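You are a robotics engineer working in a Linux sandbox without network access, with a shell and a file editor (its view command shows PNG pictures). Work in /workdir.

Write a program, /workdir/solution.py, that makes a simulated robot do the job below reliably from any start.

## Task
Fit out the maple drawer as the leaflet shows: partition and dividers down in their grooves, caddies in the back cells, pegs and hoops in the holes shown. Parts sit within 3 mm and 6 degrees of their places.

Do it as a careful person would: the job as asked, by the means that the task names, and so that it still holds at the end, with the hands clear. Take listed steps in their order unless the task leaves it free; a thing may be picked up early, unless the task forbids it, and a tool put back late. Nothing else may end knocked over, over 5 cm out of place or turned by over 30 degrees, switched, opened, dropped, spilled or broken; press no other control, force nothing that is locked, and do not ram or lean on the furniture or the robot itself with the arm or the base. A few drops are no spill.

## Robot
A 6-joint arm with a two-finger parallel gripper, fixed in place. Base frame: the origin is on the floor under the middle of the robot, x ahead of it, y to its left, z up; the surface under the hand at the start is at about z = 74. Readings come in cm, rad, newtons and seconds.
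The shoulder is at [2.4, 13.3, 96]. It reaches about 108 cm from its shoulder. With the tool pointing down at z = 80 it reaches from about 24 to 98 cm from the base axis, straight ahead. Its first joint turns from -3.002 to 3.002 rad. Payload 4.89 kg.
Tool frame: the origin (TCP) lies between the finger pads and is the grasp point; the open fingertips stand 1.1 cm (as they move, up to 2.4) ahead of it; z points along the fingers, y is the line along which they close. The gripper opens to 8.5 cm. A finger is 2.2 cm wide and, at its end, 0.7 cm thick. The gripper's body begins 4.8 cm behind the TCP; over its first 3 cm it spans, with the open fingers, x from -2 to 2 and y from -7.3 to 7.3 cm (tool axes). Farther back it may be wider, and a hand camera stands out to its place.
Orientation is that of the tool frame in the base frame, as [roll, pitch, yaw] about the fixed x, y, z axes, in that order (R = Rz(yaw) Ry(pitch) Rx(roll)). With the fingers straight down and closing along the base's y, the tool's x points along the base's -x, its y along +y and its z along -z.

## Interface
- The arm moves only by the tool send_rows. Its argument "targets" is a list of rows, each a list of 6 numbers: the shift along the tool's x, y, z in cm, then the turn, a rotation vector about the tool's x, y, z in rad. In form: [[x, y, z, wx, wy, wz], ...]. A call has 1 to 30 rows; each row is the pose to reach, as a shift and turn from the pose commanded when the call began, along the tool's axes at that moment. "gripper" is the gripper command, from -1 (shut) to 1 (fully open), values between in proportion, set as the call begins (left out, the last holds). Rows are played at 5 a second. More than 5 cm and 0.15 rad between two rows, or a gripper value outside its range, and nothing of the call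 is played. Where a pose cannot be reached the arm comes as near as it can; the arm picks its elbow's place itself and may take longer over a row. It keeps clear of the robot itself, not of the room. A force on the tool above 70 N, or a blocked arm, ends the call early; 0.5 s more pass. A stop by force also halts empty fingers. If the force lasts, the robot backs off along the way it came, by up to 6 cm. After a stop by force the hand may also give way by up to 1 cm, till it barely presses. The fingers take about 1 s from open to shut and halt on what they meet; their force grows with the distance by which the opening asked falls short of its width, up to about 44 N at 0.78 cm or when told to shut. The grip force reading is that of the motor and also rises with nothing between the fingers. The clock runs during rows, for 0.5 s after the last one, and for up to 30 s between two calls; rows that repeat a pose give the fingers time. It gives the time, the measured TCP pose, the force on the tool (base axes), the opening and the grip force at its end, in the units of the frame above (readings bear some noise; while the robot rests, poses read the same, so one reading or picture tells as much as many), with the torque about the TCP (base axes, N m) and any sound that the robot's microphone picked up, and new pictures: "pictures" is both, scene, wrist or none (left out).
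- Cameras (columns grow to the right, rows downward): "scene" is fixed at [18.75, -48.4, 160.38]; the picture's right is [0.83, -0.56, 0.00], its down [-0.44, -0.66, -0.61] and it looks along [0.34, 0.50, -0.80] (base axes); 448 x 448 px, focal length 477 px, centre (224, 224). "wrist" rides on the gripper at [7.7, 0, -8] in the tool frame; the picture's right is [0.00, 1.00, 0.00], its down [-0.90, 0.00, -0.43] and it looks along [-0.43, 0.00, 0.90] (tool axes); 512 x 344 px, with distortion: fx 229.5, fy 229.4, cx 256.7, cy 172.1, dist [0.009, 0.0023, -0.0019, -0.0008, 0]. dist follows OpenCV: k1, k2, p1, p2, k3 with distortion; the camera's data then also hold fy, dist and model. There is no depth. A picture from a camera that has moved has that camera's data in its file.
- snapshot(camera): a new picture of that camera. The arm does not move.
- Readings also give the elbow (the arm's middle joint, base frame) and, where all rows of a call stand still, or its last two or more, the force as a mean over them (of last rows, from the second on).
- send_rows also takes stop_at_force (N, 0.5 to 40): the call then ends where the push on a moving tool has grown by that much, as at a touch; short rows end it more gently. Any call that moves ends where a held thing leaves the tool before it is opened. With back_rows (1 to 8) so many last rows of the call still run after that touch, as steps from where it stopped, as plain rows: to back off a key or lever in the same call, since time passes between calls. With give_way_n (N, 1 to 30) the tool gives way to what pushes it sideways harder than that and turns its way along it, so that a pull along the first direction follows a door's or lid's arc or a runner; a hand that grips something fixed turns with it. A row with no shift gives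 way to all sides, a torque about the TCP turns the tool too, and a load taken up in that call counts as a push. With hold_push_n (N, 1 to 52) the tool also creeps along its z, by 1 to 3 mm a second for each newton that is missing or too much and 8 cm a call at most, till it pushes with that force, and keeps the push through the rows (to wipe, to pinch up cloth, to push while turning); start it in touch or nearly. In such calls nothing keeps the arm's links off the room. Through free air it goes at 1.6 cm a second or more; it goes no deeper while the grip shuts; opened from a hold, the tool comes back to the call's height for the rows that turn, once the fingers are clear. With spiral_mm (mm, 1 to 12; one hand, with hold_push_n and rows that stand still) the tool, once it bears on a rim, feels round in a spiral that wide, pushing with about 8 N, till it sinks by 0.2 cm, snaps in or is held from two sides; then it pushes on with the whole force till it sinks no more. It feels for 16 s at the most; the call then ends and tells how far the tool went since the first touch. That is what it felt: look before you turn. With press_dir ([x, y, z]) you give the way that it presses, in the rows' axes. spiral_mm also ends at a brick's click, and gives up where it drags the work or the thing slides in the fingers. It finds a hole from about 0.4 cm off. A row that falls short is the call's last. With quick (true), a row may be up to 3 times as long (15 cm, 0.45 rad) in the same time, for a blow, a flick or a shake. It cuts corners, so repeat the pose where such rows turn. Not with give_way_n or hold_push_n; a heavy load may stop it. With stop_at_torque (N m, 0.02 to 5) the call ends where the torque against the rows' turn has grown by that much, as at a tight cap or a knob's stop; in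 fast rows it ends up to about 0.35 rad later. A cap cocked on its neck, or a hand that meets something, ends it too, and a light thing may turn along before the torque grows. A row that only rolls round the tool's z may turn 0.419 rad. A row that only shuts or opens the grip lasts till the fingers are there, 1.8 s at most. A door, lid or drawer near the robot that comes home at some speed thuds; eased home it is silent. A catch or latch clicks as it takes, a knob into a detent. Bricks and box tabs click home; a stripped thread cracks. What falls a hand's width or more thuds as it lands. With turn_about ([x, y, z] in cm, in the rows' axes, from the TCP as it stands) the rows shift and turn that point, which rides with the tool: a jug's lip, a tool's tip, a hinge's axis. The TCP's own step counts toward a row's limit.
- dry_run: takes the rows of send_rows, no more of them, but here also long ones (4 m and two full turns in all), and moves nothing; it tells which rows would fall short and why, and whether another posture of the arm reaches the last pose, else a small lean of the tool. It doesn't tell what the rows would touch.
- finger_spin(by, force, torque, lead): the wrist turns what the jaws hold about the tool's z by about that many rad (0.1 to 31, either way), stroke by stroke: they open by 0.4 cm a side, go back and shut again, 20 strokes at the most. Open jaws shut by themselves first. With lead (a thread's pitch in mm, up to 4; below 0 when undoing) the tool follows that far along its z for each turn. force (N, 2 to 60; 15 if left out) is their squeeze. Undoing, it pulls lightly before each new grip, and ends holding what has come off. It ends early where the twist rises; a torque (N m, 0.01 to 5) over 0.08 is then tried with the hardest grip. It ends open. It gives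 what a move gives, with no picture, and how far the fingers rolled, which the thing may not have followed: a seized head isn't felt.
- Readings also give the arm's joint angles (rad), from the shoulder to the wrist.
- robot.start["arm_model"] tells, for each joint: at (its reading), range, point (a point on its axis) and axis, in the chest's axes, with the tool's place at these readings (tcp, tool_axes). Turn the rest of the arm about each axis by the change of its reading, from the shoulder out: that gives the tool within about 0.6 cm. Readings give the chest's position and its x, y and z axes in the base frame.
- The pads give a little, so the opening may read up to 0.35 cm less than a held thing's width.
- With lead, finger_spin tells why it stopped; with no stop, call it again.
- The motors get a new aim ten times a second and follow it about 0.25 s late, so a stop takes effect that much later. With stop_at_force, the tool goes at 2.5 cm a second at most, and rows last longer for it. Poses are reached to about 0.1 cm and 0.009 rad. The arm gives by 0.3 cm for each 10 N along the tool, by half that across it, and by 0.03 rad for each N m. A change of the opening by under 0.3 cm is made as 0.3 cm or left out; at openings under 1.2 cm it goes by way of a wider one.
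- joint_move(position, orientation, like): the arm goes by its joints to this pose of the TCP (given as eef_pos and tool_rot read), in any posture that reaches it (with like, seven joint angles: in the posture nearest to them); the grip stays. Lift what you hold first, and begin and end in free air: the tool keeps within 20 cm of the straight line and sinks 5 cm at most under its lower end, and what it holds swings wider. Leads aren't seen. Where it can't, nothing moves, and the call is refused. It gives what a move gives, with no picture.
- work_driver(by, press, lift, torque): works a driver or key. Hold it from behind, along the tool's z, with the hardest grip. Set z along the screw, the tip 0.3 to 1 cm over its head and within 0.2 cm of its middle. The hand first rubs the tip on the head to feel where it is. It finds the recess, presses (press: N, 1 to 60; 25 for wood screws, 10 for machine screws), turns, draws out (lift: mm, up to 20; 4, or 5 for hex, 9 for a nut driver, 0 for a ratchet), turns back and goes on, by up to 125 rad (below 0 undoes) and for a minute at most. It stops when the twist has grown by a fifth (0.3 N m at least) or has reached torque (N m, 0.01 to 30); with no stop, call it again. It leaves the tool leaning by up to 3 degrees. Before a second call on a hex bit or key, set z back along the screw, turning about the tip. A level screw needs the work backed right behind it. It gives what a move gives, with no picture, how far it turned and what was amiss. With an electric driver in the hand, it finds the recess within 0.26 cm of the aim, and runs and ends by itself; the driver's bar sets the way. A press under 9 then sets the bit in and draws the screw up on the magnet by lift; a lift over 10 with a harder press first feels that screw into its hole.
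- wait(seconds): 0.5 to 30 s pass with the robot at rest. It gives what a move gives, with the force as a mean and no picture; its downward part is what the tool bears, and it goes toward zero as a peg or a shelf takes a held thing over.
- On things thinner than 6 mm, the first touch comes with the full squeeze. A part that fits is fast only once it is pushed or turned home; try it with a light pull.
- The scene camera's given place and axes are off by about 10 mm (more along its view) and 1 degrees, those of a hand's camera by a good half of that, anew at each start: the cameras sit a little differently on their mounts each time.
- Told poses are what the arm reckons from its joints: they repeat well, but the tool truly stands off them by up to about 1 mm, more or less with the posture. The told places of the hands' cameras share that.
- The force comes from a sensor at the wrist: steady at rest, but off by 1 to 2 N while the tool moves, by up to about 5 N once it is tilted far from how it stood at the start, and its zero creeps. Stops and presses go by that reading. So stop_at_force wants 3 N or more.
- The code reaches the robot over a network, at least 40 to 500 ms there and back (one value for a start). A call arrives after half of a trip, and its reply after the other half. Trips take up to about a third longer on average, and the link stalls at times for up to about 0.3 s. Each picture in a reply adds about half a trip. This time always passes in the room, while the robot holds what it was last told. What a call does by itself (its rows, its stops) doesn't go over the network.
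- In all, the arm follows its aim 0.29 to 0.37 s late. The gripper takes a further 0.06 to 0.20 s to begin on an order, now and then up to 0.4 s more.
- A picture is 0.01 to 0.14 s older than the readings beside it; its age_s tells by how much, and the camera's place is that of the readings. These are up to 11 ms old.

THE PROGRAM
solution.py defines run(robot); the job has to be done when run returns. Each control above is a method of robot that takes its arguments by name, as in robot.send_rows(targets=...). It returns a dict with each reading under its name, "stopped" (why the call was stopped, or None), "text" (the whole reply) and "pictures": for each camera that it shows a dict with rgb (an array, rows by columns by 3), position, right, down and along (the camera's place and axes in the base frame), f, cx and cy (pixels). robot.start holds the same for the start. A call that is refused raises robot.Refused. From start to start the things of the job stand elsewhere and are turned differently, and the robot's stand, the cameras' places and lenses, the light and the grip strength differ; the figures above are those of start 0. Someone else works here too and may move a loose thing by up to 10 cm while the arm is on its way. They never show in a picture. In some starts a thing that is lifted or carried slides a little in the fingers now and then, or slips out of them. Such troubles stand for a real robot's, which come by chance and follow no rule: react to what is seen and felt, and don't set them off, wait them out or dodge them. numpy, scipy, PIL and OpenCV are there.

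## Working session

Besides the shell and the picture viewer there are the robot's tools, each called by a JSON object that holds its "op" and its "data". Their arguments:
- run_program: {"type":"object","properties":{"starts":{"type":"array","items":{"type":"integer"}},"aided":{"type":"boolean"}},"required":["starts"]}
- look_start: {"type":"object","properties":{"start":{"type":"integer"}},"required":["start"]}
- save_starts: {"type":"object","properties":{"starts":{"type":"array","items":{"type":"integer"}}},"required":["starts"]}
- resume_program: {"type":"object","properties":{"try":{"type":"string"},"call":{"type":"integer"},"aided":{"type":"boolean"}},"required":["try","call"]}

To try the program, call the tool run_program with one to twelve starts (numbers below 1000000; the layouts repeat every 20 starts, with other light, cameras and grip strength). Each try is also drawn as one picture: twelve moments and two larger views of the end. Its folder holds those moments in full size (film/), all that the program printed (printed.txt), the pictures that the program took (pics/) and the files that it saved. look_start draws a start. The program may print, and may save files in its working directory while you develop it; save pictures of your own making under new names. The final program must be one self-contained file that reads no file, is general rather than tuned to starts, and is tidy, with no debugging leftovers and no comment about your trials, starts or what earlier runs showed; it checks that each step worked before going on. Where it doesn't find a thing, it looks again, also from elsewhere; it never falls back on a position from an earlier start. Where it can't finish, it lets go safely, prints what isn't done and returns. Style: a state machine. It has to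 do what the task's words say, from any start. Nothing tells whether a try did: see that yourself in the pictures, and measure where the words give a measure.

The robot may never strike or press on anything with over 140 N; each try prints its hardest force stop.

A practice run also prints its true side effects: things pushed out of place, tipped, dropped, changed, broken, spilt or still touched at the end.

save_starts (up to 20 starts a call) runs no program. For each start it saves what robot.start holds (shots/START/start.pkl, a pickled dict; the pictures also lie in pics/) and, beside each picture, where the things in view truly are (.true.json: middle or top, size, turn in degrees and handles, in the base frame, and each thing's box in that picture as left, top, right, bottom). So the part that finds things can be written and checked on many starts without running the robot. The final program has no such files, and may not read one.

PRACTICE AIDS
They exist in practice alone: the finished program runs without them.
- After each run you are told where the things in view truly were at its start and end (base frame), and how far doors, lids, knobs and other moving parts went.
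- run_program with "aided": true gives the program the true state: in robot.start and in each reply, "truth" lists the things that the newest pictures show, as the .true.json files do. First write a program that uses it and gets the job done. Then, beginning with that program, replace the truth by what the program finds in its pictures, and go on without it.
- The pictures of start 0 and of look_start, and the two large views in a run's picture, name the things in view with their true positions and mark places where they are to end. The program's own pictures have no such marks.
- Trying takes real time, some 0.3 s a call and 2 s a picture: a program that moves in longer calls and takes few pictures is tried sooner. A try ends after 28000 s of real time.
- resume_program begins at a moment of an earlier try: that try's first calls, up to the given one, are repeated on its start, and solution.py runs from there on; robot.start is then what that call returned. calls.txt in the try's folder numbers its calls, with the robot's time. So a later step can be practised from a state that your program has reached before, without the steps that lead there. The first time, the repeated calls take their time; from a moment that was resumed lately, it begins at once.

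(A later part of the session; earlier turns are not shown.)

```bash
cd /workdir; cat src/c_camera.py src/d_fit.py src/e_drawer.py src/f_search.py
```

```text
# ------------------------------------------------------------------------------ pictures

class Lens:
    """What is learnt about the hand camera: how it sits off its told pose, and how it sees maple."""

    def __init__(self):
        self.mount, self.maple = np.zeros(6), np.zeros(3, np.float32)


class View:
    """One picture of the hand camera."""

    def __init__(self, reply, lens):
        data = reply["pictures"]["wrist"]
        self.rgb = np.asarray(data["rgb"])
        self.lens = lens
        self.width = reply["width"]
        self.tool = tool_pose(reply)
        left, _, right = np.linalg.svd(np.array([data["right"], data["down"], data["along"]]).T)
        self.told = Frame(data["position"], left @ right)
        self.focal = np.array([data["f"], data.get("fy", data["f"])])
        self.centre = np.array([data["cx"], data["cy"]])
        self.dist = np.array(data.get("dist", np.zeros(5)), float)
        self.size = np.array(self.rgb.shape[1::-1])

    @property
    def camera(self):
        return self.told.nudged(self.lens.mount)

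    def distort(self, xy):
        k1, k2, p1, p2, k3 = self.dist
        x, y = xy[..., 0], xy[..., 1]
        r2 = np.minimum(x * x + y * y, 4.0)
        scale = 1 + r2 * (k1 + r2 * (k2 + r2 * k3))
        return np.stack([x * scale + 2 * p1 * x * y + p2 * (r2 + 2 * x * x),
                         y * scale + 2 * p2 * x * y + p1 * (r2 + 2 * y * y)], -1)

    def project(self, points):
        local = self.camera.local(points)
        return self.distort(local[..., :2] / np.maximum(local[..., 2:], 0.1)) * self.focal + self.centre

    def rays(self, pixels):
        """The directions of these pixels, scaled to a depth of one."""
        xy = seen = (np.asarray(pixels, float) - self.centre) / self.focal
        for _ in range(3):
            xy = xy + seen - self.distort(xy)
        return np.concatenate([xy, np.ones_like(xy[..., :1])], -1) @ self.camera.R.T

    def on_plane(self, pixels, z):
        rays, eye = self.rays(pixels), self.camera.p
        return eye + rays * (z - eye[2]) / np.minimum(rays[..., 2:], -1e-3)

    def free(self):
        """Which pixels are not taken up by the fingers."""
        mask = np.ones(self.rgb.shape[:2], np.uint8)
        for corners in hand_shape(round(self.width, 1)).corners[4:]:
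            hull = cv2.convexHull(np.round(self.project(self.tool(corners))).astype(np.int32))
            cv2.fillConvexPoly(mask, hull, 0)
        mask[[0, -1]] = mask[:, [0, -1]] = 0
        return cv2.erode(mask, np.ones((5, 5), np.uint8))

    def shows(self, pixels):
        return sample(self.free, pixels) > 0

    def slopes(self):
        """Per pixel: the colours' slopes to the right and downward, and the brightness around it."""
        smooth = cv2.GaussianBlur(self.rgb.astype(np.float32), (0, 0), 0.7)
        brightness = cv2.GaussianBlur(smooth.mean(2), (0, 0), 2.0) + 25
        return np.dstack([cv2.Sobel(smooth, -1, 1, 0) / 8, cv2.Sobel(smooth, -1, 0, 1) / 8, brightness])

    def spots(self):
        return dark_spots(self.rgb)

    def colours(self):
        """Per pixel, as logarithms: red over green, blue over green, and brightness."""
        red, green, blue = cv2.split(np.log(cv2.GaussianBlur(self.rgb.astype(np.float32), (0, 0), 1.0) + 6))
        return np.dstack([red - green, blue - green, (red + green + blue) / 3])

    def grain(self):
        return float(np.percentile(norm(self.slopes[::3, ::3, :3]), 35))


def sample(image, pixels):
    """Values of an image at fractional pixels of any array shape."""
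    flat = pixels.reshape(-1, 2).astype(np.float32)
    padded = np.concatenate([flat, np.zeros((-len(flat) % 1024, 2), np.float32)]).reshape(-1, 1024, 2)
    if not len(flat):
        return np.zeros(pixels.shape[:-1] + image.shape[2:], image.dtype)
    values = cv2.remap(image, padded, None, cv2.INTER_LINEAR, borderMode=cv2.BORDER_REPLICATE)
    return values.reshape((-1,) + image.shape[2:])[:len(flat)].reshape(pixels.shape[:-1] + image.shape[2:])


def dark_spots(rgb):
    """The centres of small dark spots on a lighter ground."""
    grey = rgb.astype(np.float32).mean(2)
    disc = cv2.getStructuringElement(cv2.MORPH_ELLIPSE, (21, 21))
    depth = 1 - grey / np.maximum(cv2.morphologyEx(cv2.GaussianBlur(grey, (0, 0), 1.0), cv2.MORPH_CLOSE, disc), 1)
    labels, _ = ndimage.label(depth > 0.25)
    spots = []
    for rows, columns in ndimage.find_objects(labels):
        top, bottom, left, right = rows.start - 2, rows.stop + 2, columns.start - 2, columns.stop + 2
        if min(top, left) < 0 or bottom > grey.shape[0] or right > grey.shape[1] or max(bottom - top, right - left) > 26:
            continue
        patch = depth[top:bottom, left:right]
        weight = np.clip((patch - 0.15) / max(0.7 * patch.max() - 0.15, 0.05), 0, 1)
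        if max(weight[0].max(), weight[-1].max(), weight[:, 0].max(), weight[:, -1].max()) > 0.3:
            continue
        ys, xs = np.mgrid[top:bottom, left:right]
        spots.append([np.average(xs, weights=weight), np.average(ys, weights=weight)])
    return np.array(spots).reshape(-1, 2)


def edge_strength(view, slopes, nx, ny):
    """How fast the colour changes along a normal, and how much that looks like an edge across it."""
    crossing = norm(slopes[..., :3] * nx + slopes[..., 3:6] * ny)
    running = norm(slopes[..., :3] * ny - slopes[..., 3:6] * nx)
    return crossing, np.maximum(crossing - 1.5 * running - view.grain, 0) / slopes[..., 6]


def edge_profile(view, pixels, normals, reach):
    """The edge strength at half-pixel steps along each point's normal."""
    steps = np.arange(-reach, reach + 0.1, 0.5)
    slopes = sample(view.slopes, pixels[:, None] + steps[:, None] * normals[:, None])
    return steps, *edge_strength(view, slopes, normals[:, :1, None], normals[:, 1:, None])


def seen_outline(view, shape, pose, screen):
    """The outline points that the view shows, in the shape's frame, with their pixels and normals."""
    eye = view.camera.p
    points, directions = shape.outline(pose.local(eye))
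    world = pose(points)
    pixels = view.project(world)
    along = view.project(pose(points + 0.05 * directions)) - pixels
    keep = view.shows(pixels) & (view.camera.local(world)[:, 2] > 3)
    keep &= norm(along) > 0.012 * view.focal[0] / norm(world - eye)
    keep[keep] = screen.first_hit(eye, world[keep]) >= 1
    return points[keep], pixels[keep], unit(along[keep])[:, ::-1] * [1, -1]


def edge_hits(views, shape, pose, screen, flatness=0.0):
    """For each outline point, from 0 to 1: how well it lies on an edge. With a flatness, only where it runs across."""
    hits = []
    for view in views:
        _, pixels, normals = seen_outline(view, shape, pose, screen)
        flat = np.abs(normals[:, 1]) >= flatness
        steps, crossing, strength = edge_profile(view, pixels[flat], normals[flat], 2.0)
        peak = crossing.argmax(1)
        hits += list(np.minimum(strength[np.arange(len(peak)), peak] / 0.04, 1) * (np.abs(steps[peak]) < 1.2))
    return np.array(hits)


def edge_support(views, shape, pose, screen=Solid()):
    """The share of a shape's outline that lies on edges of the pictures."""
    hits = edge_hits(views, shape, pose, screen)
    return hits.sum() / max(len(hits), 25)


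def fit_edges(views, shape, pose, spread, reaches=(6, 3, 2), screen=Solid(), expected=None):
    """Move a shape till its outline lies on the pictures' edges.

    `spread` is how far it is likely to be from the expected pose, along and about its own axes.
    """
    expected, spread = expected or pose, np.maximum(spread, 1e-4)
    for reach in reaches:
        slopes, offsets, weights = [np.zeros((0, 6))], [[]], [[]]
        for view in views:
            points, pixels, normals = seen_outline(view, shape, pose, screen)
            steps, crossing, strength = edge_profile(view, pixels, normals, reach + 0.5)
            before, here, after = crossing[:, :-2], crossing[:, 1:-1], crossing[:, 2:]
            merit = np.sqrt(strength[:, 1:-1]) * ((here > before) & (here >= after))
            merit *= np.exp(-0.7 * (steps[1:-1] / reach) ** 2)
            best = np.arange(len(points)), merit.argmax(1)
            fraction = (before - after)[best] / np.minimum((before - 2 * here + after)[best], -1e-6)
            offsets.append(steps[1:-1][best[1]] + 0.25 * np.clip(fraction, -1, 1))
            weights.append(np.minimum(merit[best] ** 2 / 0.06, 1))
            slopes.append(np.stack([((view.project(pose.nudged(step)(points)) - pixels) * normals).sum(1) / 1e-3
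                                    for step in 1e-3 * np.eye(6)], 1))
        slopes, offsets, weights = map(np.concatenate, (slopes, offsets, weights))
        step, pull = np.zeros(6), pose.step_to(expected)
        for scale in np.geomspace(reach, max(0.5, reach / 4), 6):
            trust = weights / (1 + ((offsets - slopes @ step) / scale) ** 2) ** 2
            step = np.linalg.solve((slopes.T * trust) @ slopes + np.diag(spread ** -2),
                                   (slopes.T * trust) @ offsets + pull / spread ** 2)
        pose = pose.nudged(step)
    return pose



# ------------------------------------------------------------------------------ finding the drawer

TABLE_Z, PEGBOARD_Z = 74.0, 76.22
Match = collections.namedtuple("Match", "view holes pixels")


def match_holes(view, drawer, gate):
    """The holes that have a dark spot within the gate, and the pixels of those spots."""
    gaps, nearest = cKDTree(view.on_plane(view.spots, PEGBOARD_Z)).query(drawer(HOLES))
    return Match(view, HOLES[gaps < gate], view.spots[nearest[gaps < gate]])


def fit_holes(matches, drawer, lens=None):
    """Fit the drawer to its holes, and with a lens the camera's mount too."""
    start = np.r_[drawer.p[:2], drawer.yaw, lens.mount if lens else []]

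    def misfit(x):
        if lens:
            lens.mount = x[3:].copy()
        pose = level(x[0], x[1], PEGBOARD_Z, x[2])
        errors = [(view.project(pose(holes)) - pixels).ravel() for view, holes, pixels in matches]
        return np.concatenate(errors + [0.2 * (x - start)])

    best = least_squares(misfit, start, loss="soft_l1", f_scale=0.3).x
    misfit(best)
    return level(best[0], best[1], PEGBOARD_Z, best[2])


def grid_guesses(view, most=10):
    """Ways to lay the hole grid over a picture's dark spots, the best first, each as pose and match."""
    spots = view.on_plane(view.spots, PEGBOARD_Z)
    tree, guesses, distinct = cKDTree(spots), [], []
    for first, second in tree.query_pairs(4.6):
        step = spots[second] - spots[first]
        yaw = np.arctan2(step[1], step[0])
        grid = HOLES @ spin(yaw).T * max(norm(step), 3.4) / 4.0
        for origin, gaps, nearest in zip(spots[first] - grid, *tree.query((spots[first] - grid)[:, None] + grid)):
            if np.sum(gaps < 0.7) >= 6:
                guesses.append((level(*origin, yaw), Match(view, HOLES[gaps < 0.7], view.spots[nearest[gaps < 0.7]])))
    for pose, match in sorted(guesses, key=lambda guess: -len(guess[1].holes)):
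        if len(distinct) < most and all(norm(other.p - pose.p) > 2 for other, _ in distinct):
            distinct.append((fit_holes([match], pose), match))
    return distinct


def whole_grids(views):
    """The guesses with so many holes that the grid fits in one place only."""
    return [(pose, match) for view in views for pose, match in grid_guesses(view, 1) if len(match.holes) > 20]


def best_drawer(views, guesses, screen=Solid()):
    """Among the guesses, each either way round, the one whose rim the pictures show; or None."""
    guesses = [guess @ level(0, 0, 0, yaw) for guess in guesses for yaw in (0, np.pi)]
    support = [edge_support(views, DRAWER, guess, screen) for guess in guesses]
    return guesses[np.argmax(support)] if max(support, default=0) > 0.5 else None


def calibrate(views, lens):
    """Learn the lens from several views of the empty pegboard. Gives the drawer's pose, or None."""
    grids = whole_grids(views)
    if len(grids) < 3:
        return None
    drawer = grids[-1][0]
    matches = [match._replace(holes=match.holes * np.sign(pose.R[:, 0] @ drawer.R[:, 0])) for pose, match in grids]
    for gate in (0.8, 0.4, 0.4):
        drawer = fit_holes(matches, drawer, lens)
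        matches = [match_holes(view, drawer, gate) for view in views]
    between = drawer(HOLES[HOLES[:, 0] < 9] + [2, 0, 0])
    lens.maple = np.median([sample(match.view.colours, match.view.project(between)) for _, match in grids], (0, 1))
    return best_drawer(views, [drawer])


# ------------------------------------------------------------------------------ finding things

TABLE_COLOUR = (-0.27, 0.08, -0.45), (0.05, 0.045, 0.3)
QUARTER_TURNS = [turn(np.pi / 2 * np.array(steps)) for steps in
                 ((0, 0, 0), (1, 0, 0), (-1, 0, 0), (0, 1, 0), (0, -1, 0), (2, 0, 0))]
HALF_TURNS = [np.eye(3)] + [turn(np.pi * axis) for axis in np.eye(3)[::-1]]


class Clues:
    """What one picture holds beyond the known things: how far it sees, and where its other edges are."""

    def __init__(self, view, things):
        self.view, self.camera = view, view.camera
        screen, eye = sum((shape.solid.placed(pose) for shape, pose in things), Solid()), view.camera.p
        pixels = np.stack(np.meshgrid(*[np.arange(1.5, side, 4) for side in view.size]), -1)
        depth = 100 * screen.first_hit(eye, eye + 100 * view.rays(pixels).reshape(-1, 3))
        self.depth = cv2.resize(depth.reshape(pixels.shape[:2]), view.size, interpolation=cv2.INTER_NEAREST) * view.free
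        known = np.zeros_like(view.free)
        for shape, pose in things:
            _, pixels, normals = seen_outline(view, shape, pose, screen)
            for step in range(-4, 5):
                known[self.cells(pixels + step * normals[:, ::-1] * [1, -1])] = 1
        fresh = view.free > cv2.dilate(known, np.ones((3, 3), np.uint8))
        self.edge_gaps = np.array([self.gaps_to_edges(slant, fresh) for slant in np.arange(8) * np.pi / 8])

    def cells(self, pixels):
        columns, rows = np.moveaxis(np.clip(pixels + 0.5, 0, self.view.size - 1).astype(np.int32), -1, 0)
        return rows, columns

    def gaps_to_edges(self, slant, fresh):
        """Each pixel's distance, in quarter pixels, to an edge that runs at this angle."""
        normal = np.float32([-np.sin(slant), np.cos(slant)])
        crossing, strength = edge_strength(self.view, self.view.slopes, *normal)
        sides = [cv2.warpAffine(crossing, np.c_[np.eye(2), side * normal], self.view.size) for side in (-1, 1)]
        strength = strength * fresh * (crossing >= np.maximum(*sides))
        gaps = [cv2.distanceTransform(np.uint8(strength < least), cv2.DIST_L2, 3) + extra
                for least, extra in ((0.03, 0), (0.012, 1))]
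        return np.uint8(np.minimum(4 * np.minimum(*gaps), 255))

    def locate(self, points):
        """The pixels of points, their depths, and whether they would be seen."""
        local = (points - np.float32(self.camera.p)) @ np.float32(self.camera.R)
        depth = np.maximum(local[..., 2], 1)
        pixels = self.view.distort(local[..., :2] / depth[..., None]) * np.float32(self.view.focal)
        cells = self.cells(pixels + np.float32(self.view.centre))
        return local, cells, (depth > 3) & (depth < self.depth[cells] + 0.3)

    def colour_votes(self, likeness, points):
        _, cells, seen = self.locate(points)
        return likeness[cells] * seen

    def edge_votes(self, points, directions, slack):
        local, cells, seen = self.locate(points)
        way = directions @ np.float32(self.camera.R)
        way = way[..., :2] * local[..., 2:] - local[..., :2] * way[..., 2:]
        sector = np.int32(np.arctan2(way[..., 1], way[..., 0]) * (8 / np.pi) + 8.5) % 8
        reach = 4 * (1.2 + slack * self.view.focal[0] / np.maximum(local[..., 2], 3))
        return (np.maximum(1 - self.edge_gaps[(sector, *cells)] / reach, 0) - 0.3) * seen


def likeness(view, colour, pixels=None):
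    """Per pixel, from -1 to 1: how like it is to a colour, given as mean and spread beside maple."""
    mean, spread = np.float32(colour)
    colours = view.colours if pixels is None else sample(view.colours, pixels)
    return np.clip(1.3 - (((colours - view.lens.maple - mean) / spread) ** 2).sum(-1) / 5, -1, 1)


def colour_share(views, kind, pose, screen):
    """From -1 to 1: how well the pictures have a kind's colour where a thing of that kind would be."""
    points, votes = pose(kind.shape.probes[0]), []
    for view in views:
        pixels = view.project(points)
        seen = view.shows(pixels) & (screen.first_hit(view.camera.p, points) >= 1)
        votes += list(likeness(view, kind.colour, pixels[seen & (view.camera.local(points)[:, 2] > 3)]))
    return sum(votes) / max(len(votes), 1)


class Search:
    """Looks for things of one kind in several pictures, by scoring and improving many guessed poses."""

    def __init__(self, clues, kind, fallen=False):
        self.clues, self.kind, self.shape, self.fallen = clues, kind, kind.shape, fallen
        likes = [np.float16(likeness(clue.view, kind.colour)) for clue in clues]
        self.news = [np.where((clue.depth < 100) & (like > 0), 0.5 * like, like) for clue, like in zip(clues, likes)]
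        inner, edge, self.directions = map(np.float32, self.shape.probes)
        self.inner, self.edge = inner - np.float32(self.shape.pivot), edge - np.float32(self.shape.pivot)

    def scores(self, pivots, axes, slack):
        total = np.zeros(len(pivots))
        for batch in np.array_split(np.arange(len(pivots)), 1 + len(pivots) // 3000):
            back, place = np.float32(axes[batch]).transpose(0, 2, 1), np.float32(pivots[batch, None])
            inner, edge, directions = self.inner @ back + place, self.edge @ back + place, self.directions @ back
            total[batch] = np.minimum(edge[..., 2].min(1) - TABLE_Z + slack, 0)
            for clue, colour in zip(self.clues, self.news):
                votes = clue.colour_votes(colour, inner)
                near = votes.any(1)
                total[batch[near]] += (votes[near].mean(1, dtype=float)
                                       + 2 * clue.edge_votes(edge[near], directions[near], slack).mean(1))
        return total

    def guesses(self, cloud, count):
        """Poses that put the shape on those points of the cloud where the pictures agree on its colour."""
        votes = sum(clue.colour_votes(colour, cloud) for clue, colour in zip(self.clues, self.news))
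        chance = np.clip(np.float64(votes) - 0.5, 1e-3, 2) ** 2
        seeds = cloud[RANDOM.choice(len(cloud), count, p=chance / chance.sum())]
        stances = np.array(QUARTER_TURNS if self.fallen else [axes for axes, _ in self.kind.stances])
        stance = RANDOM.integers(len(stances), size=count)
        tilts = RANDOM.normal(size=(count, 3)) * RANDOM.choice([0.03, 0.2, 0.6], (count, 1)) * self.fallen
        axes = (Rotation.from_rotvec(RANDOM.uniform(-np.pi, np.pi, (count, 1)) * UP)
                * Rotation.from_rotvec(tilts)).as_matrix() @ stances[stance]
        pivots = seeds - np.einsum("nij,nj->ni", axes, RANDOM.choice(self.inner, count))
        if not self.fallen:
            pivots[:, 2] = np.array([TABLE_Z + rise + self.shape.lying(turned)(self.shape.pivot)[2]
                                      for turned, rise in self.kind.stances])[stance]
        return pivots, axes

    def improved(self, pivots, axes, slack, brood=12):
        """Each pose, or the best of some slightly different ones."""
        steps = RANDOM.normal(size=(len(pivots), brood, 6)) * slack * (np.arange(brood) / brood)[:, None]
        steps[..., 3:] /= self.shape.radii if self.fallen else max(self.shape.size) / 3
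        steps *= 1 if self.fallen else [1, 1, 0, 0, 0, 1]
        turns = Rotation.from_rotvec(steps[..., 3:].reshape(-1, 3)).as_matrix().reshape(-1, brood, 3, 3)
        pivots, axes = pivots[:, None] + steps[..., :3], axes[:, None] @ turns if self.fallen else turns @ axes[:, None]
        scores = self.scores(pivots.reshape(-1, 3), axes.reshape(-1, 3, 3), slack).reshape(-1, brood)
        best = np.arange(len(scores)), scores.argmax(1)
        return pivots[best], axes[best], scores[best]

    def distinct(self, pivots, axes, scores, count):
        """The best poses that differ from each other."""
        spans, kept = axes.transpose(0, 2, 1) * self.shape.size[:, None] / 2, []
        for index in np.argsort(-scores)[:20 * count]:
            swings = np.minimum(norm(spans[kept] - spans[index]), norm(spans[kept] + spans[index])).max(1)
            if len(kept) < count and np.maximum(norm(pivots[kept] - pivots[index]), swings).min(initial=99) > 1.4:
                kept.append(index)
        return pivots[kept], axes[kept]

    def candidates(self, cloud):
        pivots, axes = self.guesses(np.float32(cloud), 30000 if self.fallen else 14000)
        pivots, axes = self.distinct(pivots, axes, self.scores(pivots, axes, 1.3), 200)
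        for slack, count in ((1.3, 150), (1.0, 100), (0.7, 60), (0.5, 30), (0.3, 20), (0.2, 12)):
            for _ in range(4 if self.fallen else 2):
                pivots, axes, scores = self.improved(pivots, axes, slack)
            pivots, axes = self.distinct(pivots, axes, scores, count)
        return [Frame(pivot - turned @ self.shape.pivot, turned) for pivot, turned in zip(pivots, axes)]


class Table:
    """The green table top, as a grid of points."""

    def __init__(self, views):
        self.points = np.stack(np.meshgrid(np.arange(0.0, 140), np.arange(-90.0, 90), [TABLE_Z]), -1)[:, :, 0]
        votes = 0
        for view in views:
            pixels = view.project(self.points)
            votes = votes + likeness(view, TABLE_COLOUR, pixels) * view.shows(pixels)
        self.top = ndimage.binary_opening(votes > 0.7, np.ones((4, 4)))
        self.low, self.high = self.points[self.top, :2].min(0), self.points[self.top, :2].max(0)

    def holds(self, points, margin=3):
        """Whether points are over the table; the margin allows for parts of it that glare or are hidden."""
        return ((points[..., :2] > self.low - margin) & (points[..., :2] < self.high + margin)).all(-1)

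    def cloud(self, around, reach):
        """Random points in the space just over the table and within reach; only those near a point if given."""
        low, high = self.low, self.high
        if around is not None:
            low, high = around[:2] - 20, around[:2] + 20
        points = RANDOM.uniform((*low, TABLE_Z + 0.3), (*high, TABLE_Z + 10), (100000, 3))
        inside = self.holds(points) & (norm(points[:, :2]) < reach)
        return points[inside] if inside.any() else points

    def add(self, things):
        """Count as top what these things hide of it. What is left out then is its edge and things of no concern."""
        skin = np.concatenate([pose(shape.skin)[:, :2] for shape, pose in things])
        hidden = cKDTree(skin).query(self.points[..., :2])[0] < 4
        self.top = ndimage.binary_closing(self.top | hidden, iterations=3) & self.holds(self.points, 0)

    def room(self, points):
        """How far the top reaches around each point."""
        return sample(np.float32(ndimage.distance_transform_edt(self.top)), points[:, :2] - self.points[0, 0, :2])
```

```bash
cd /workdir; cat src/g_world.py
```

```text
# ------------------------------------------------------------------------------ the parts and their places

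Grip = collections.namedtuple("Grip", "tool width cost")
Slot = collections.namedtuple("Slot", "kind pose name")
X, Y, Z = np.eye(3)
BOTH_WAYS = [Frame(), level(0, 0, 0, np.pi)]


def grips(point, closing, width, depths, swings, shifts=(0.0,), approach=-Z, cost=0.0):
    """Tool poses in a part's frame: the fingertips pass the point by a depth, swung about the closing line."""
    found = []
    for depth, swing, shift, side in itertools.product(depths, mirrored(*swings) + [0], shifts, (1, -1)):
        y, z = side * closing, turn(swing * closing) @ approach
        x = cross(y, z)
        place = point + shift * cross(y, approach) + (depth - tip_reach(width)) * z
        found.append(Grip(Frame(place, np.c_[x, y, z]), width,
                          cost + abs(swing) + 1.5 * (depths[0] - depth) + 0.3 * abs(shift - shifts[0])))
    return found


def board_grips(thickness, shift):
    return grips([0, 0, -1.0], Y, thickness, (1.4, 0.5), (0.35, 0.7), (shift, -2.2, 2.2, -6.8, 6.8))


def board_rescues(shape):
    """Grips for a fallen board: across its height from either face, and by its faces at any edge."""
    (length, thickness, height), found = np.round(shape.size, 1), []
    shifts = [0, *mirrored(2.2, 6.8, length / 2 - 2)]
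    for side in (-1, 1):
        found += grips(shape.middle + side * (0.4 - thickness / 2) * -Y, Z, height, (0.25, 0.05, -0.15, -0.35),
                       (0.2, 0.35, 0.5), shifts, -side * Y, 1.0)
        found += grips(shape.middle + side * (height / 2 - 1) * Z, Y, thickness, (1.4, 0.5), (0.35, 0.7, 1.0),
                       shifts, -side * Z, 1.0)
        found += grips(shape.middle + side * (length / 2 - 1) * X, Y, thickness, (1.4,), (0.35, 0.7),
                       mirrored(1.2), -side * X, 1.0)
    return found


def hoop_grips(rolls):
    return [grip for roll in rolls for grip in grips([0, 0, 0], turn(roll * X) @ Y, 1.43, (1.35, 0.6), (0.3, 0.6),
                                                     approach=turn(roll * X) @ -Z, cost=abs(roll))]


def body_grips(point, closing, width, depths, approaches, shifts=(0.0,)):
    return [grip for approach in approaches
            for grip in grips(point, closing, width, depths, (0.25, 0.5), shifts, approach, 1.0)]


class Kind:
    """A sort of thing.

    colour: its mean and spread beside maple; rise: how high over the table it rests as supplied;
    holds: grips for putting it in; rescues: further grips for a fallen one; turns: the ways round it fits;
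    lies: the ways it can be laid down; entry: how far over its goal it meets its place;
    play: the yaw that its place allows; wobble: its roll in the fingers.
    """

    def __init__(self, shape, colour, rise=0.0, holds=(), rescues=(), turns=BOTH_WAYS, lies=QUARTER_TURNS[1:3],
                 entry=6.1, play=0.0035, wobble=0.001):
        self.shape, self.colour, self.turns, self.lies = shape, colour, turns, lies
        self.entry, self.play, self.wobble = entry, play, wobble
        self.stances = [(np.eye(3), rise)] + [(QUARTER_TURNS[3], 0.06)] * (shape is PEG)
        self.grips = sorted(holds, key=lambda grip: grip.cost)
        self.all_grips = sorted([*holds, *rescues], key=lambda grip: grip.cost)
        self.sames = turns if shape is PEG else [Frame()]

    def squared(self, pose):
        """A round thing that leans is taken to be turned about its own z so that its y is level."""
        if self.shape is not PEG or abs(pose.R[2, 2]) > 0.99:
            return pose
        return pose @ level(0, 0, 0, np.arctan2(-pose.R[2, 1], -pose.R[2, 0]))

    def rested(self, pose):
        """The nearest pose in which the thing rests."""
        pose = self.squared(pose)
        axes, rise = max(self.stances, key=lambda stance: stance[0][2] @ pose.R[2])
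        x, y, _ = pose(self.shape.middle)
        return level(x, y, TABLE_Z + rise, Frame(R=pose.R @ axes.T).yaw) @ self.shape.lying(axes)


PARTITIONS = Kind(PARTITION, ((0.17, -0.1, -1.2), (0.07, 0.12, 0.4)), 0.8, board_grips(1.2, 0),
                  board_rescues(PARTITION), [Frame()])
LONGS = Kind(LONG_DIVIDER, ((0.1, -0.1, -0.55), (0.08, 0.09, 0.42)), 0.8, board_grips(0.8, 0),
             board_rescues(LONG_DIVIDER))
CROSSES = Kind(CROSS_DIVIDER, ((0.34, -0.26, -0.92), (0.07, 0.11, 0.35)), 0.8, board_grips(0.8, 1.3),
               board_rescues(CROSS_DIVIDER))
CADDIES = Kind(CADDY, ((-0.14, 0.17, -1.15), (0.06, 0.06, 0.5)), 0.0,
               grips([0, 0, -0.9], Y, 1.2, (1.1, 0.5), (0.3, 0.6, 0.85))
               + grips([0, 0, -0.9], X, 3.4, (0.9, 0.5), (0.3, 0.6, 0.85), cost=2.0),
               body_grips([0, 0, -0.9], Y, 1.2, (0.9, 0), (X, -X))
               + body_grips([0, 0, -0.9], X, 3.4, (1.0, 0.4), (Y, -Y))
               + body_grips([0, 0, -5.5], X, 5.26, (0.5, -0.7), (Z, Y, -Y))
               + body_grips([0, 0, -5.5], Y, 7.26, (0.3, -0.6), (Z, X, -X))
               + [grip for side in (-1, 1) for grip in body_grips([0, 3.5 * side, -5.5], Z, 3.8, (1.5,), [-side * Y])
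                  + body_grips([2.5 * side, 0, -5.5], Z, 3.8, (1.5,), [-side * X], mirrored(1.9))], lies=QUARTER_TURNS[:5], play=0.02)
HOOPS = Kind(HOOP, ((-0.09, 0.16, -0.85), (0.05, 0.06, 0.3)), 0.6,
             hoop_grips((0, -0.3, 0.3, -0.6, 0.6, -0.9, 0.9))
             + [grip for side in (-1, 1) for grip in grips([6.45 * side, 0, -2.6], X, 0.6, (0.7, 0.3, 0.05, -0.2),
                                                           (0.4, 0.7, 0.85, 0.95, 1.05, 1.15), cost=3.0)],
             hoop_grips(mirrored(1.2, 1.57, 1.9, 2.3, 2.7, 3.1))
             + [grip for side, z in itertools.product((-6.45, 6.45), (-3, -5.4))
                for grip in body_grips([side, 0, z], X, 0.6, (1.0, 0.5, 0.25), (Y, -Y))]
             + [grip for x in (-4.2, 4.2) for grip in body_grips([x, 0, 0], Z, 0.6, (1.0, 0.5), (Y, -Y))],
             entry=0.9, play=0.007, wobble=0.01)
PEGS = Kind(PEG, ((0.17, -0.09, -1.03), (0.08, 0.1, 0.33)), 0.0,
            grips([0, 0, -1.3], Y, 1.97, (0.8,), (0.25, 0.5))
            + grips([0, 0, -2.0], Y, 1.97, (0.6, 0.35, 0.15), (0.5, 0.8, 0.95, 1.1, 1.25), cost=0.5)
            + grips([0, 0, -1.0], Y, 1.97, (0.5, 0.2), (0.25, 0.5), cost=2.5),
            body_grips([0, 0, -3.5], Y, 1.97, (0.8, 0.45), [X], (0, *mirrored(1.5, 2.7)))
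            + body_grips([0, 0, -5.5], Y, 1.97, (0.8,), [Z])
            + [grip for skew, roll in itertools.product((0, *mirrored(0.11, 0.22)), (0, 0.13))
               for grip in grips(PEG.middle, turn(roll * Z) @ turn(skew * X) @ Z, 7.25, (0.7, 0.45), (),
                                 (0, *mirrored(0.3, 0.6)), turn(roll * Z) @ X, 3.0 + 5 * abs(skew))],
            [level(0, 0, 0, yaw) for yaw in np.arange(24) * np.pi / 12], QUARTER_TURNS[::3], entry=0.9, play=1.0)
FIXTURES = [Kind(LEAFLET, ((-0.06, 0.14, 0), (0.06, 0.07, 0.25))),
            Kind(HOOP_BOARD, ((-0.04, -0.08, -0.05), (0.035, 0.045, 0.2)))]
BOARDS = [PARTITIONS, LONGS, CROSSES]

# The leaflet's steps in their order, in the drawer's frame.
SLOTS = ([Slot(PARTITIONS, level(0, 9.645, 5.0), "partition")]
         + [Slot(LONGS, level(0, y, 4.6), "long divider") for y in (16.5, 22.905)]
         + [Slot(CROSSES, level(x, 19.73, 4.6, np.pi / 2), "cross divider") for x in (4.4, -4.4)]
         + [Slot(CADDIES, level(8.65, y, 6.4, np.pi / 2), "caddy") for y in (13.17, 19.7, 26.17)]
         + [Slot(HOOPS, level(x, 0, 7.25, np.pi / 2), "hoop") for x in (10, 6, 2)]
         + [Slot(PEGS, level(x, y, 6.6), "peg") for x in (-2, -10) for y in (6.45, -2.15)])
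# Flat tops of the drawer's walls.
RIMS = [level(0, -9.7, RIM), level(0, 29.8, RIM), level(13.26, 10, RIM, np.pi / 2)]
STOCK = collections.Counter(FIXTURES + [slot.kind for slot in SLOTS])


class Part:
    """A thing that has been found. One that lies askew keeps its pictures, as one alone does not place it."""

    def __init__(self, kind, pose, views=()):
        self.kind, self.shape, self.pose, self.views, self.slot = kind, kind.shape, pose, list(views), None

    @property
    def askew(self):
        return bool(self.views)

    @property
    def middle(self):
        return self.pose(self.shape.middle)


# ------------------------------------------------------------------------------ what is known of the table

SEEN = 0.48
# The least edge support and colour share for a thing to be worth another look, and to count as found.
# The second pair is for fallen things, whose faces may be lit differently.
LIKELY, PLAIN = [(0.36, 0.5), (0.55, -0.3)], [(SEEN, 0.05), (0.66, -0.25)]
RESTING = np.array([0.5, 0.5, 0.03, 0.003, 0.003, 0.1])
ASKEW = np.array([0.5, 0.5, 0.5, 0.1, 0.1, 0.1])
SEATED = np.array([0.2, 0.06, 0.1, 0.002, 0.002, 0.003])
# Ways a part can slip in the fingers: how much better it has to fit and how far it has to have gone to be believed,
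# its spread along the tool's x and z and about its y, and the shifts, slides downward and swings to start from.
SLIPS = [(0.08, 0.1, (0.1, 0.02, 0.003), (-0.6, -0.3, 0.3, 0.6), [0], [0]),
         (0.06, 0.38, (0.1, 0.15, 0.003), [0], np.arange(0.3, 2.5, 0.2), [0]),
         (0.15, 0.45, (0.3, 0.4, 0.05), [0], np.arange(-0.5, 2.1, 0.5), np.arange(-0.4, 0.41, 0.1))]


def along(axes, spread):
    """A spread of shifts and turns, given along other axes."""
    return np.sqrt(np.reshape(spread, (2, 3)) ** 2 @ axes ** 2).ravel()


def nearest(poses, pose):
    """The one of the poses that is most like a given one."""
    return max(poses, key=lambda other: np.sum(other.R * pose.R) - 0.1 * norm(other.p - pose.p))


def solid_of(things):
    return sum((shape.solid.placed(pose) for shape, pose in things), Solid())


class Obstacles:
    """The table and the things on it."""

    def __init__(self, things, floor=TABLE_Z):
        self.solid, self.floor = solid_of(things), floor
        self.skin = np.concatenate([pose(shape.skin) for shape, pose in things] + [np.zeros((1, 3))])

    def gap(self, shape, pose):
        """About how far a shape at this pose stays from everything."""
        points, skin = pose(shape.skin), pose.local(self.skin)
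        skin = skin[(np.abs(skin - shape.middle) < shape.size / 2 + 1.5).all(1)]
        low = points[points[:, 2] < TABLE_Z + 11]
        near = self.solid.near(pose(shape.middle), norm(shape.size) / 2)
        return min(shape.solid.distance(skin).min(initial=9), near.distance(low).min(initial=9),
                   points[:, 2].min() - self.floor)

    @staticmethod
    def cells(points):
        return tuple(np.clip(points[:, :2] + 100.5, 0, 259).astype(int).T)

    def heights(self):
        heights = np.full((260, 260), TABLE_Z, np.float32)
        np.maximum.at(heights, self.cells(self.skin), self.skin[:, 2])
        return ndimage.maximum_filter(heights, 5)

    def rise(self, points):
        """How far these points have to go up to be over everything."""
        return (self.heights[self.cells(points)] - points[:, 2]).max()


class World:
    """The things found so far. lost: where one of a kind went missing; berths: where boards and hoops stood at first."""

    def __init__(self):
        self.lens, self.drawer, self.table, self.rack = Lens(), None, None, None
        self.parts, self.lost, self.berths = [], {}, []

    def things(self, without=None):
        things = [(DRAWER, self.drawer), (RACK, self.rack)]
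        things += [(part.shape, part.pose) for part in self.parts if part is not without]
        return [(shape, pose) for shape, pose in things if pose]

    def screen(self, without=None):
        return solid_of(self.things(without))

    def missing(self, kind):
        return STOCK[kind] - sum(part.kind is kind for part in self.parts)

    def empty_slots(self):
        return [slot for slot in SLOTS if all(part.slot is not slot for part in self.parts)]

    def next_slot(self, part):
        return part.slot or next(slot for slot in self.empty_slots() if slot.kind is part.kind)

    def in_drawer(self, part):
        return (np.abs(self.drawer.local(part.middle) - DRAWER.middle) < DRAWER.size / 2)[:2].all()

    def without(self, parts):
        other = copy.copy(self)
        other.parts = [part for part in self.parts if part not in parts]
        return other

    def goals(self, slot):
        return [self.drawer @ slot.pose @ way for way in slot.kind.turns]

    def seated(self, pose, slot):
        """Whether a pose is that of a slot. A peg is told by its middle, as its two ends look much alike."""
        goal = nearest(self.goals(slot), pose)
        if slot.kind is PEGS:
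            return norm(pose(PEG.middle) - goal(PEG.middle)) < 0.55 and abs(pose.R[2, 2]) > 0.996
        return norm(pose.p - goal.p) < 0.35 and norm(goal.step_to(pose)[3:]) < 0.08

    def seat(self, part, slot):
        part.slot, part.pose, part.views = slot, nearest(self.goals(slot), part.pose), []

    def forget(self, part):
        self.parts.remove(part)
        self.lost[part.kind] = part.middle

    def track_drawer(self, views):
        """Follow the drawer, and the parts in it; False if the pictures show that it is not where it was."""
        screen = solid_of(self.things()[1:])
        pose = fit_edges(views, DRAWER, self.drawer, [0.5, 0.5, 0, 0, 0, 0.03], (6, 3, 2), screen)
        matches = [match_holes(view, pose, 0.25) for view in views]
        hits, by_holes = edge_hits(views, DRAWER, pose, screen), sum(len(match.holes) for match in matches) >= 8
        log("   drawer edges", self.drawer.step_to(pose)[[0, 1, 5]] * [1, 1, 1000], "sup %.2f n %d" % (edge_support(views, DRAWER, pose, screen), len(hits)), [len(m.holes) for m in matches], pose.step_to(fit_holes(matches, pose))[[0, 1, 5]] * [1, 1, 1000] if by_holes else "")  #dev
        if len(hits) > 40 and hits.mean() < 0.4:
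            return False
        if by_holes or len(hits) > 40:
            self.move_drawer(fit_holes(matches, pose) if by_holes else pose)
        return True

    def move_drawer(self, pose):
        for part in self.parts:
            if part.slot:
                part.pose = pose @ self.drawer.inverse() @ part.pose
        self.drawer = pose

    def find_drawer(self, views):
        pose = best_drawer(views, [pose for view in views for pose, _ in grid_guesses(view)])
        if pose:
            self.move_drawer(pose)
        return bool(pose) and self.track_drawer(views)

    def track(self, part, views, earlier=(), least=0.42):
        """Follow a part in new pictures, with the help of earlier ones; False if they do not show it where it was."""
        screen = self.screen(part)
        spread = ASKEW if part.askew else along(part.pose.R, RESTING)
        pose = fit_edges([*(part.views or earlier), *views], part.shape, part.pose, spread, (7, 4, 2), screen)
        support = edge_support(views, part.shape, pose, screen)
        log("   track", nm(part), "sup %.2f n %d" % (support, len(edge_hits(views, part.shape, pose, screen))), "step", pose.p - part.pose.p, "%.3f" % norm(part.pose.step_to(pose)[3:]), "err", terr(part, pose))  #dev
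        if support > least:
            part.pose = part.kind.squared(pose)
            if part.askew:
                part.views = (part.views + views)[-6:]
                self.brought_to_rest(part)
        return support > least

    def fit_seated(self, part, slot, views):
        return fit_edges(views, part.shape, nearest(self.goals(slot), part.pose), SEATED, (5, 3, 2), self.screen(part))

    def sits(self, part, slot, views):
        """Whether the pictures show a part in a slot. Several of them also tell whether it is all the way down."""
        screen, pose = self.screen(part), self.fit_seated(part, slot, views)
        support, colour = edge_support(views, part.shape, pose, screen), colour_share(views, part.kind, pose, screen)
        log("   sits", nm(part), "sup %.2f col %.2f" % (support, colour), (self.drawer @ slot.pose).local(pose.p))  #dev
        if len(views) > 1:
            other = fit_edges(views, part.shape, pose.raised(0.5), ASKEW, (5, 3, 2), screen)
            log("     or", "sup %.2f" % edge_support(views, part.shape, other, screen), pose.step_to(other))  #dev
            if not self.seated(other, slot) and edge_support(views, part.shape, other, screen) > support + 0.15:
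                return False
        return support > 0.33 and colour > -0.85

    def in_sight(self, part, views):
        return len(edge_hits(views, part.shape, part.pose, self.screen(part))) > 60

    def confirm(self, part, views):
        if not self.in_sight(part, views):
            return True
        return self.sits(part, part.slot, views) if part.slot else self.track(part, views)

    def update(self, views, around=None):
        """Check what the pictures should show and look for what is missing; only around a point if one is given.

        Fallen things are looked for only near where they went missing, since other things may look like them.
        """
        if not self.track_drawer(views):
            self.find_drawer(views)
        near = [part for part in self.parts
                if around is None or part.shape.solid.distance(part.pose.local(around))[0] < 20]
        for part in [part for part in near if not self.confirm(part, views)]:
            self.forget(part)
        for kind in 2 * list(STOCK):
            if self.missing(kind):
                self.find(kind, views, around, False)
            self.find_rack()
        for kind, point in list(self.lost.items()):
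            if self.missing(kind) and kind not in FIXTURES:
                self.find(kind, views, point, True)
        for slot in self.empty_slots():
            part = Part(slot.kind, self.goals(slot)[0])
            if self.missing(slot.kind) and self.in_sight(part, views) and self.sits(part, slot, views):
                self.seat(part, slot)
                self.parts.append(part)

    def find_rack(self):
        """The rack is told by the five boards that stand in it."""
        boards = [part for part in self.parts if part.kind in BOARDS and not part.slot]
        if not self.rack and len(boards) == 5:
            yaw = np.angle(np.sum([np.exp(2j * part.pose.yaw) for part in boards])) / 2
            self.rack = level(*np.mean([part.middle[:2] for part in boards], 0), TABLE_Z, yaw)
            self.berths += [(part.shape, self.rack @ level(0, 4.2 * round(self.rack.local(part.middle)[1] / 4.2), 0.8))
                            for part in boards]

    def supported(self, part):
        """Whether a part is over the table and rests on it or on other things."""
        return self.table.holds(part.middle) and abs(Obstacles(self.things()).gap(part.shape, part.pose)) < 0.9

    def find(self, kind, views, around, askew):
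        """Add the missing things of a kind that the pictures show, the plainest first."""
        search = Search([Clues(view, self.things()) for view in views], kind, askew)
        cloud = self.table.cloud(around, np.inf if kind in FIXTURES else 112)
        found = list(filter(None, (self.polished(search, views, pose) for pose in search.candidates(cloud))))
        while found and self.missing(kind):
            screen = self.screen()
            found = [part for part in found if np.mean(screen.distance(part.pose(kind.shape.probes[0])) < 0) < 0.15
                     and (kind in FIXTURES or self.supported(part))]
            merits = np.reshape([(edge_support(views, kind.shape, part.pose, screen),
                                  colour_share(views, kind, part.pose, screen)) for part in found], (-1, 2))
            log("  find", nm(Part(kind, None)), askew, *["%.2f,%.2f/%.1f" % (*m, norm(terr(p, p.pose))) + "*" * int(p.askew) for m, p in sorted(zip(merits, found), key=lambda e: -e[0] @ [1, .4])[:4]])  #dev
            likely, plain = (merits @ [1, 0.4] * (merits[:, None] > least[:1 + askew]).all(2).any(1)
                             for least in (LIKELY, PLAIN))
            if not plain.any():
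                if askew and likely.any():
                    self.lost[kind] = found[likely.argmax()].middle
                return
            part = found.pop(plain.argmax())
            slots = [slot for slot in self.empty_slots() if slot.kind is kind and self.seated(part.pose, slot)]
            if slots:
                self.seat(part, slots[0])
            self.parts.append(part)

    def polished(self, search, views, pose):
        """A guess as a part, fitted to the edges and turned the right way round."""
        kind, shape, screen = search.kind, search.shape, self.screen()

        def fitted(start, spread, reaches=(3, 2)):
            return fit_edges(views, shape, start, spread, reaches, screen)

        def evidence(other):
            return (edge_hits(views, shape, other, screen) - 0.4).sum() + 2 * other.R[2, 2]

        pose = fitted(pose, ASKEW if search.fallen else along(pose.R, RESTING))
        if edge_support(views, shape, pose, screen) < 0.7 * SEEN:
            return None
        pose = max((fitted(pose @ shape.turned(axes), ASKEW) for axes in HALF_TURNS), key=evidence)
        for _ in range(3 * search.fallen):
            steps = RANDOM.normal(size=(4, 6)) * np.r_[0.4, 0.4, 0.4, 0.7 / shape.radii]
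            starts = [(pose @ shape.turned(turn(step[3:]))).shifted(step[:3]) for step in steps]
            pose = max([pose] + [fitted(start, 2 * ASKEW, (7, 4, 3, 2)) for start in starts], key=evidence)
        return self.brought_to_rest(Part(kind, kind.squared(pose), views))

    def brought_to_rest(self, part):
        """Take a part that seems askew to rest as usual, if its pictures bear that out nearly as well."""
        screen, pose = self.screen(part), part.kind.rested(part.pose)
        pose = fit_edges(part.views, part.shape, pose, along(pose.R, RESTING), (3, 2), screen)
        loose, resting = (edge_support(part.views, part.shape, other, screen) for other in (part.pose, pose))
        if resting > loose - 0.1:
            part.pose, part.views = pose, []
        return part

    def track_held(self, part, view, loose):
        """Follow a part in the fingers, where it may have slid, and swung too if it is loose."""
        hold, screen = view.tool.inverse() @ part.pose, self.screen(part)

        def fitted(shift, slide, swing, slack):
            start = (view.tool.nudged([shift, 0, 0, 0, swing, 0]) @ hold).raised(-slide)
            spread = along(hold.R, [slack[0], 0.15, slack[1], part.kind.wobble, slack[2], part.kind.wobble])
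            pose = fit_edges([view], part.shape, start, spread, (5, 3, 2), screen)
            crosswise = edge_hits([view], part.shape, pose, screen, 0.7)
            merit = edge_support([view], part.shape, pose, screen) + (crosswise.sum() + 0.8) / (len(crosswise) + 2)
            return merit / 2, pose

        best = firm = fitted(0, 0, 0, (0.15, 0.15, 0.03) if loose else (0.02, 0.02, 0.003))
        notes = [best]  #dev
        for margin, least, slack, *starts in SLIPS[:2 + loose]:
            other = max((fitted(*start, slack) for start in itertools.product(*starts)), key=lambda entry: entry[0])
            notes.append(other)  #dev
            if other[0] > best[0] + margin and norm(other[1](part.shape.foot) - firm[1](part.shape.foot)) > least:
                best = other
        log("   held", nm(part), *["%s%.2f %s" % ("*" * (p is best[1]), s, ((view.tool.inverse() @ p @ hold.inverse()).step_to(Frame()) * [-1, -1, -1, -1000, -1000, -1000])[[0, 1, 2, 4]]) for s, p in notes], "err", terr(part, best[1]))  #dev
        self.notes = notes  #dev
        if best[0] > 0.3:
            part.pose = best[1]
```

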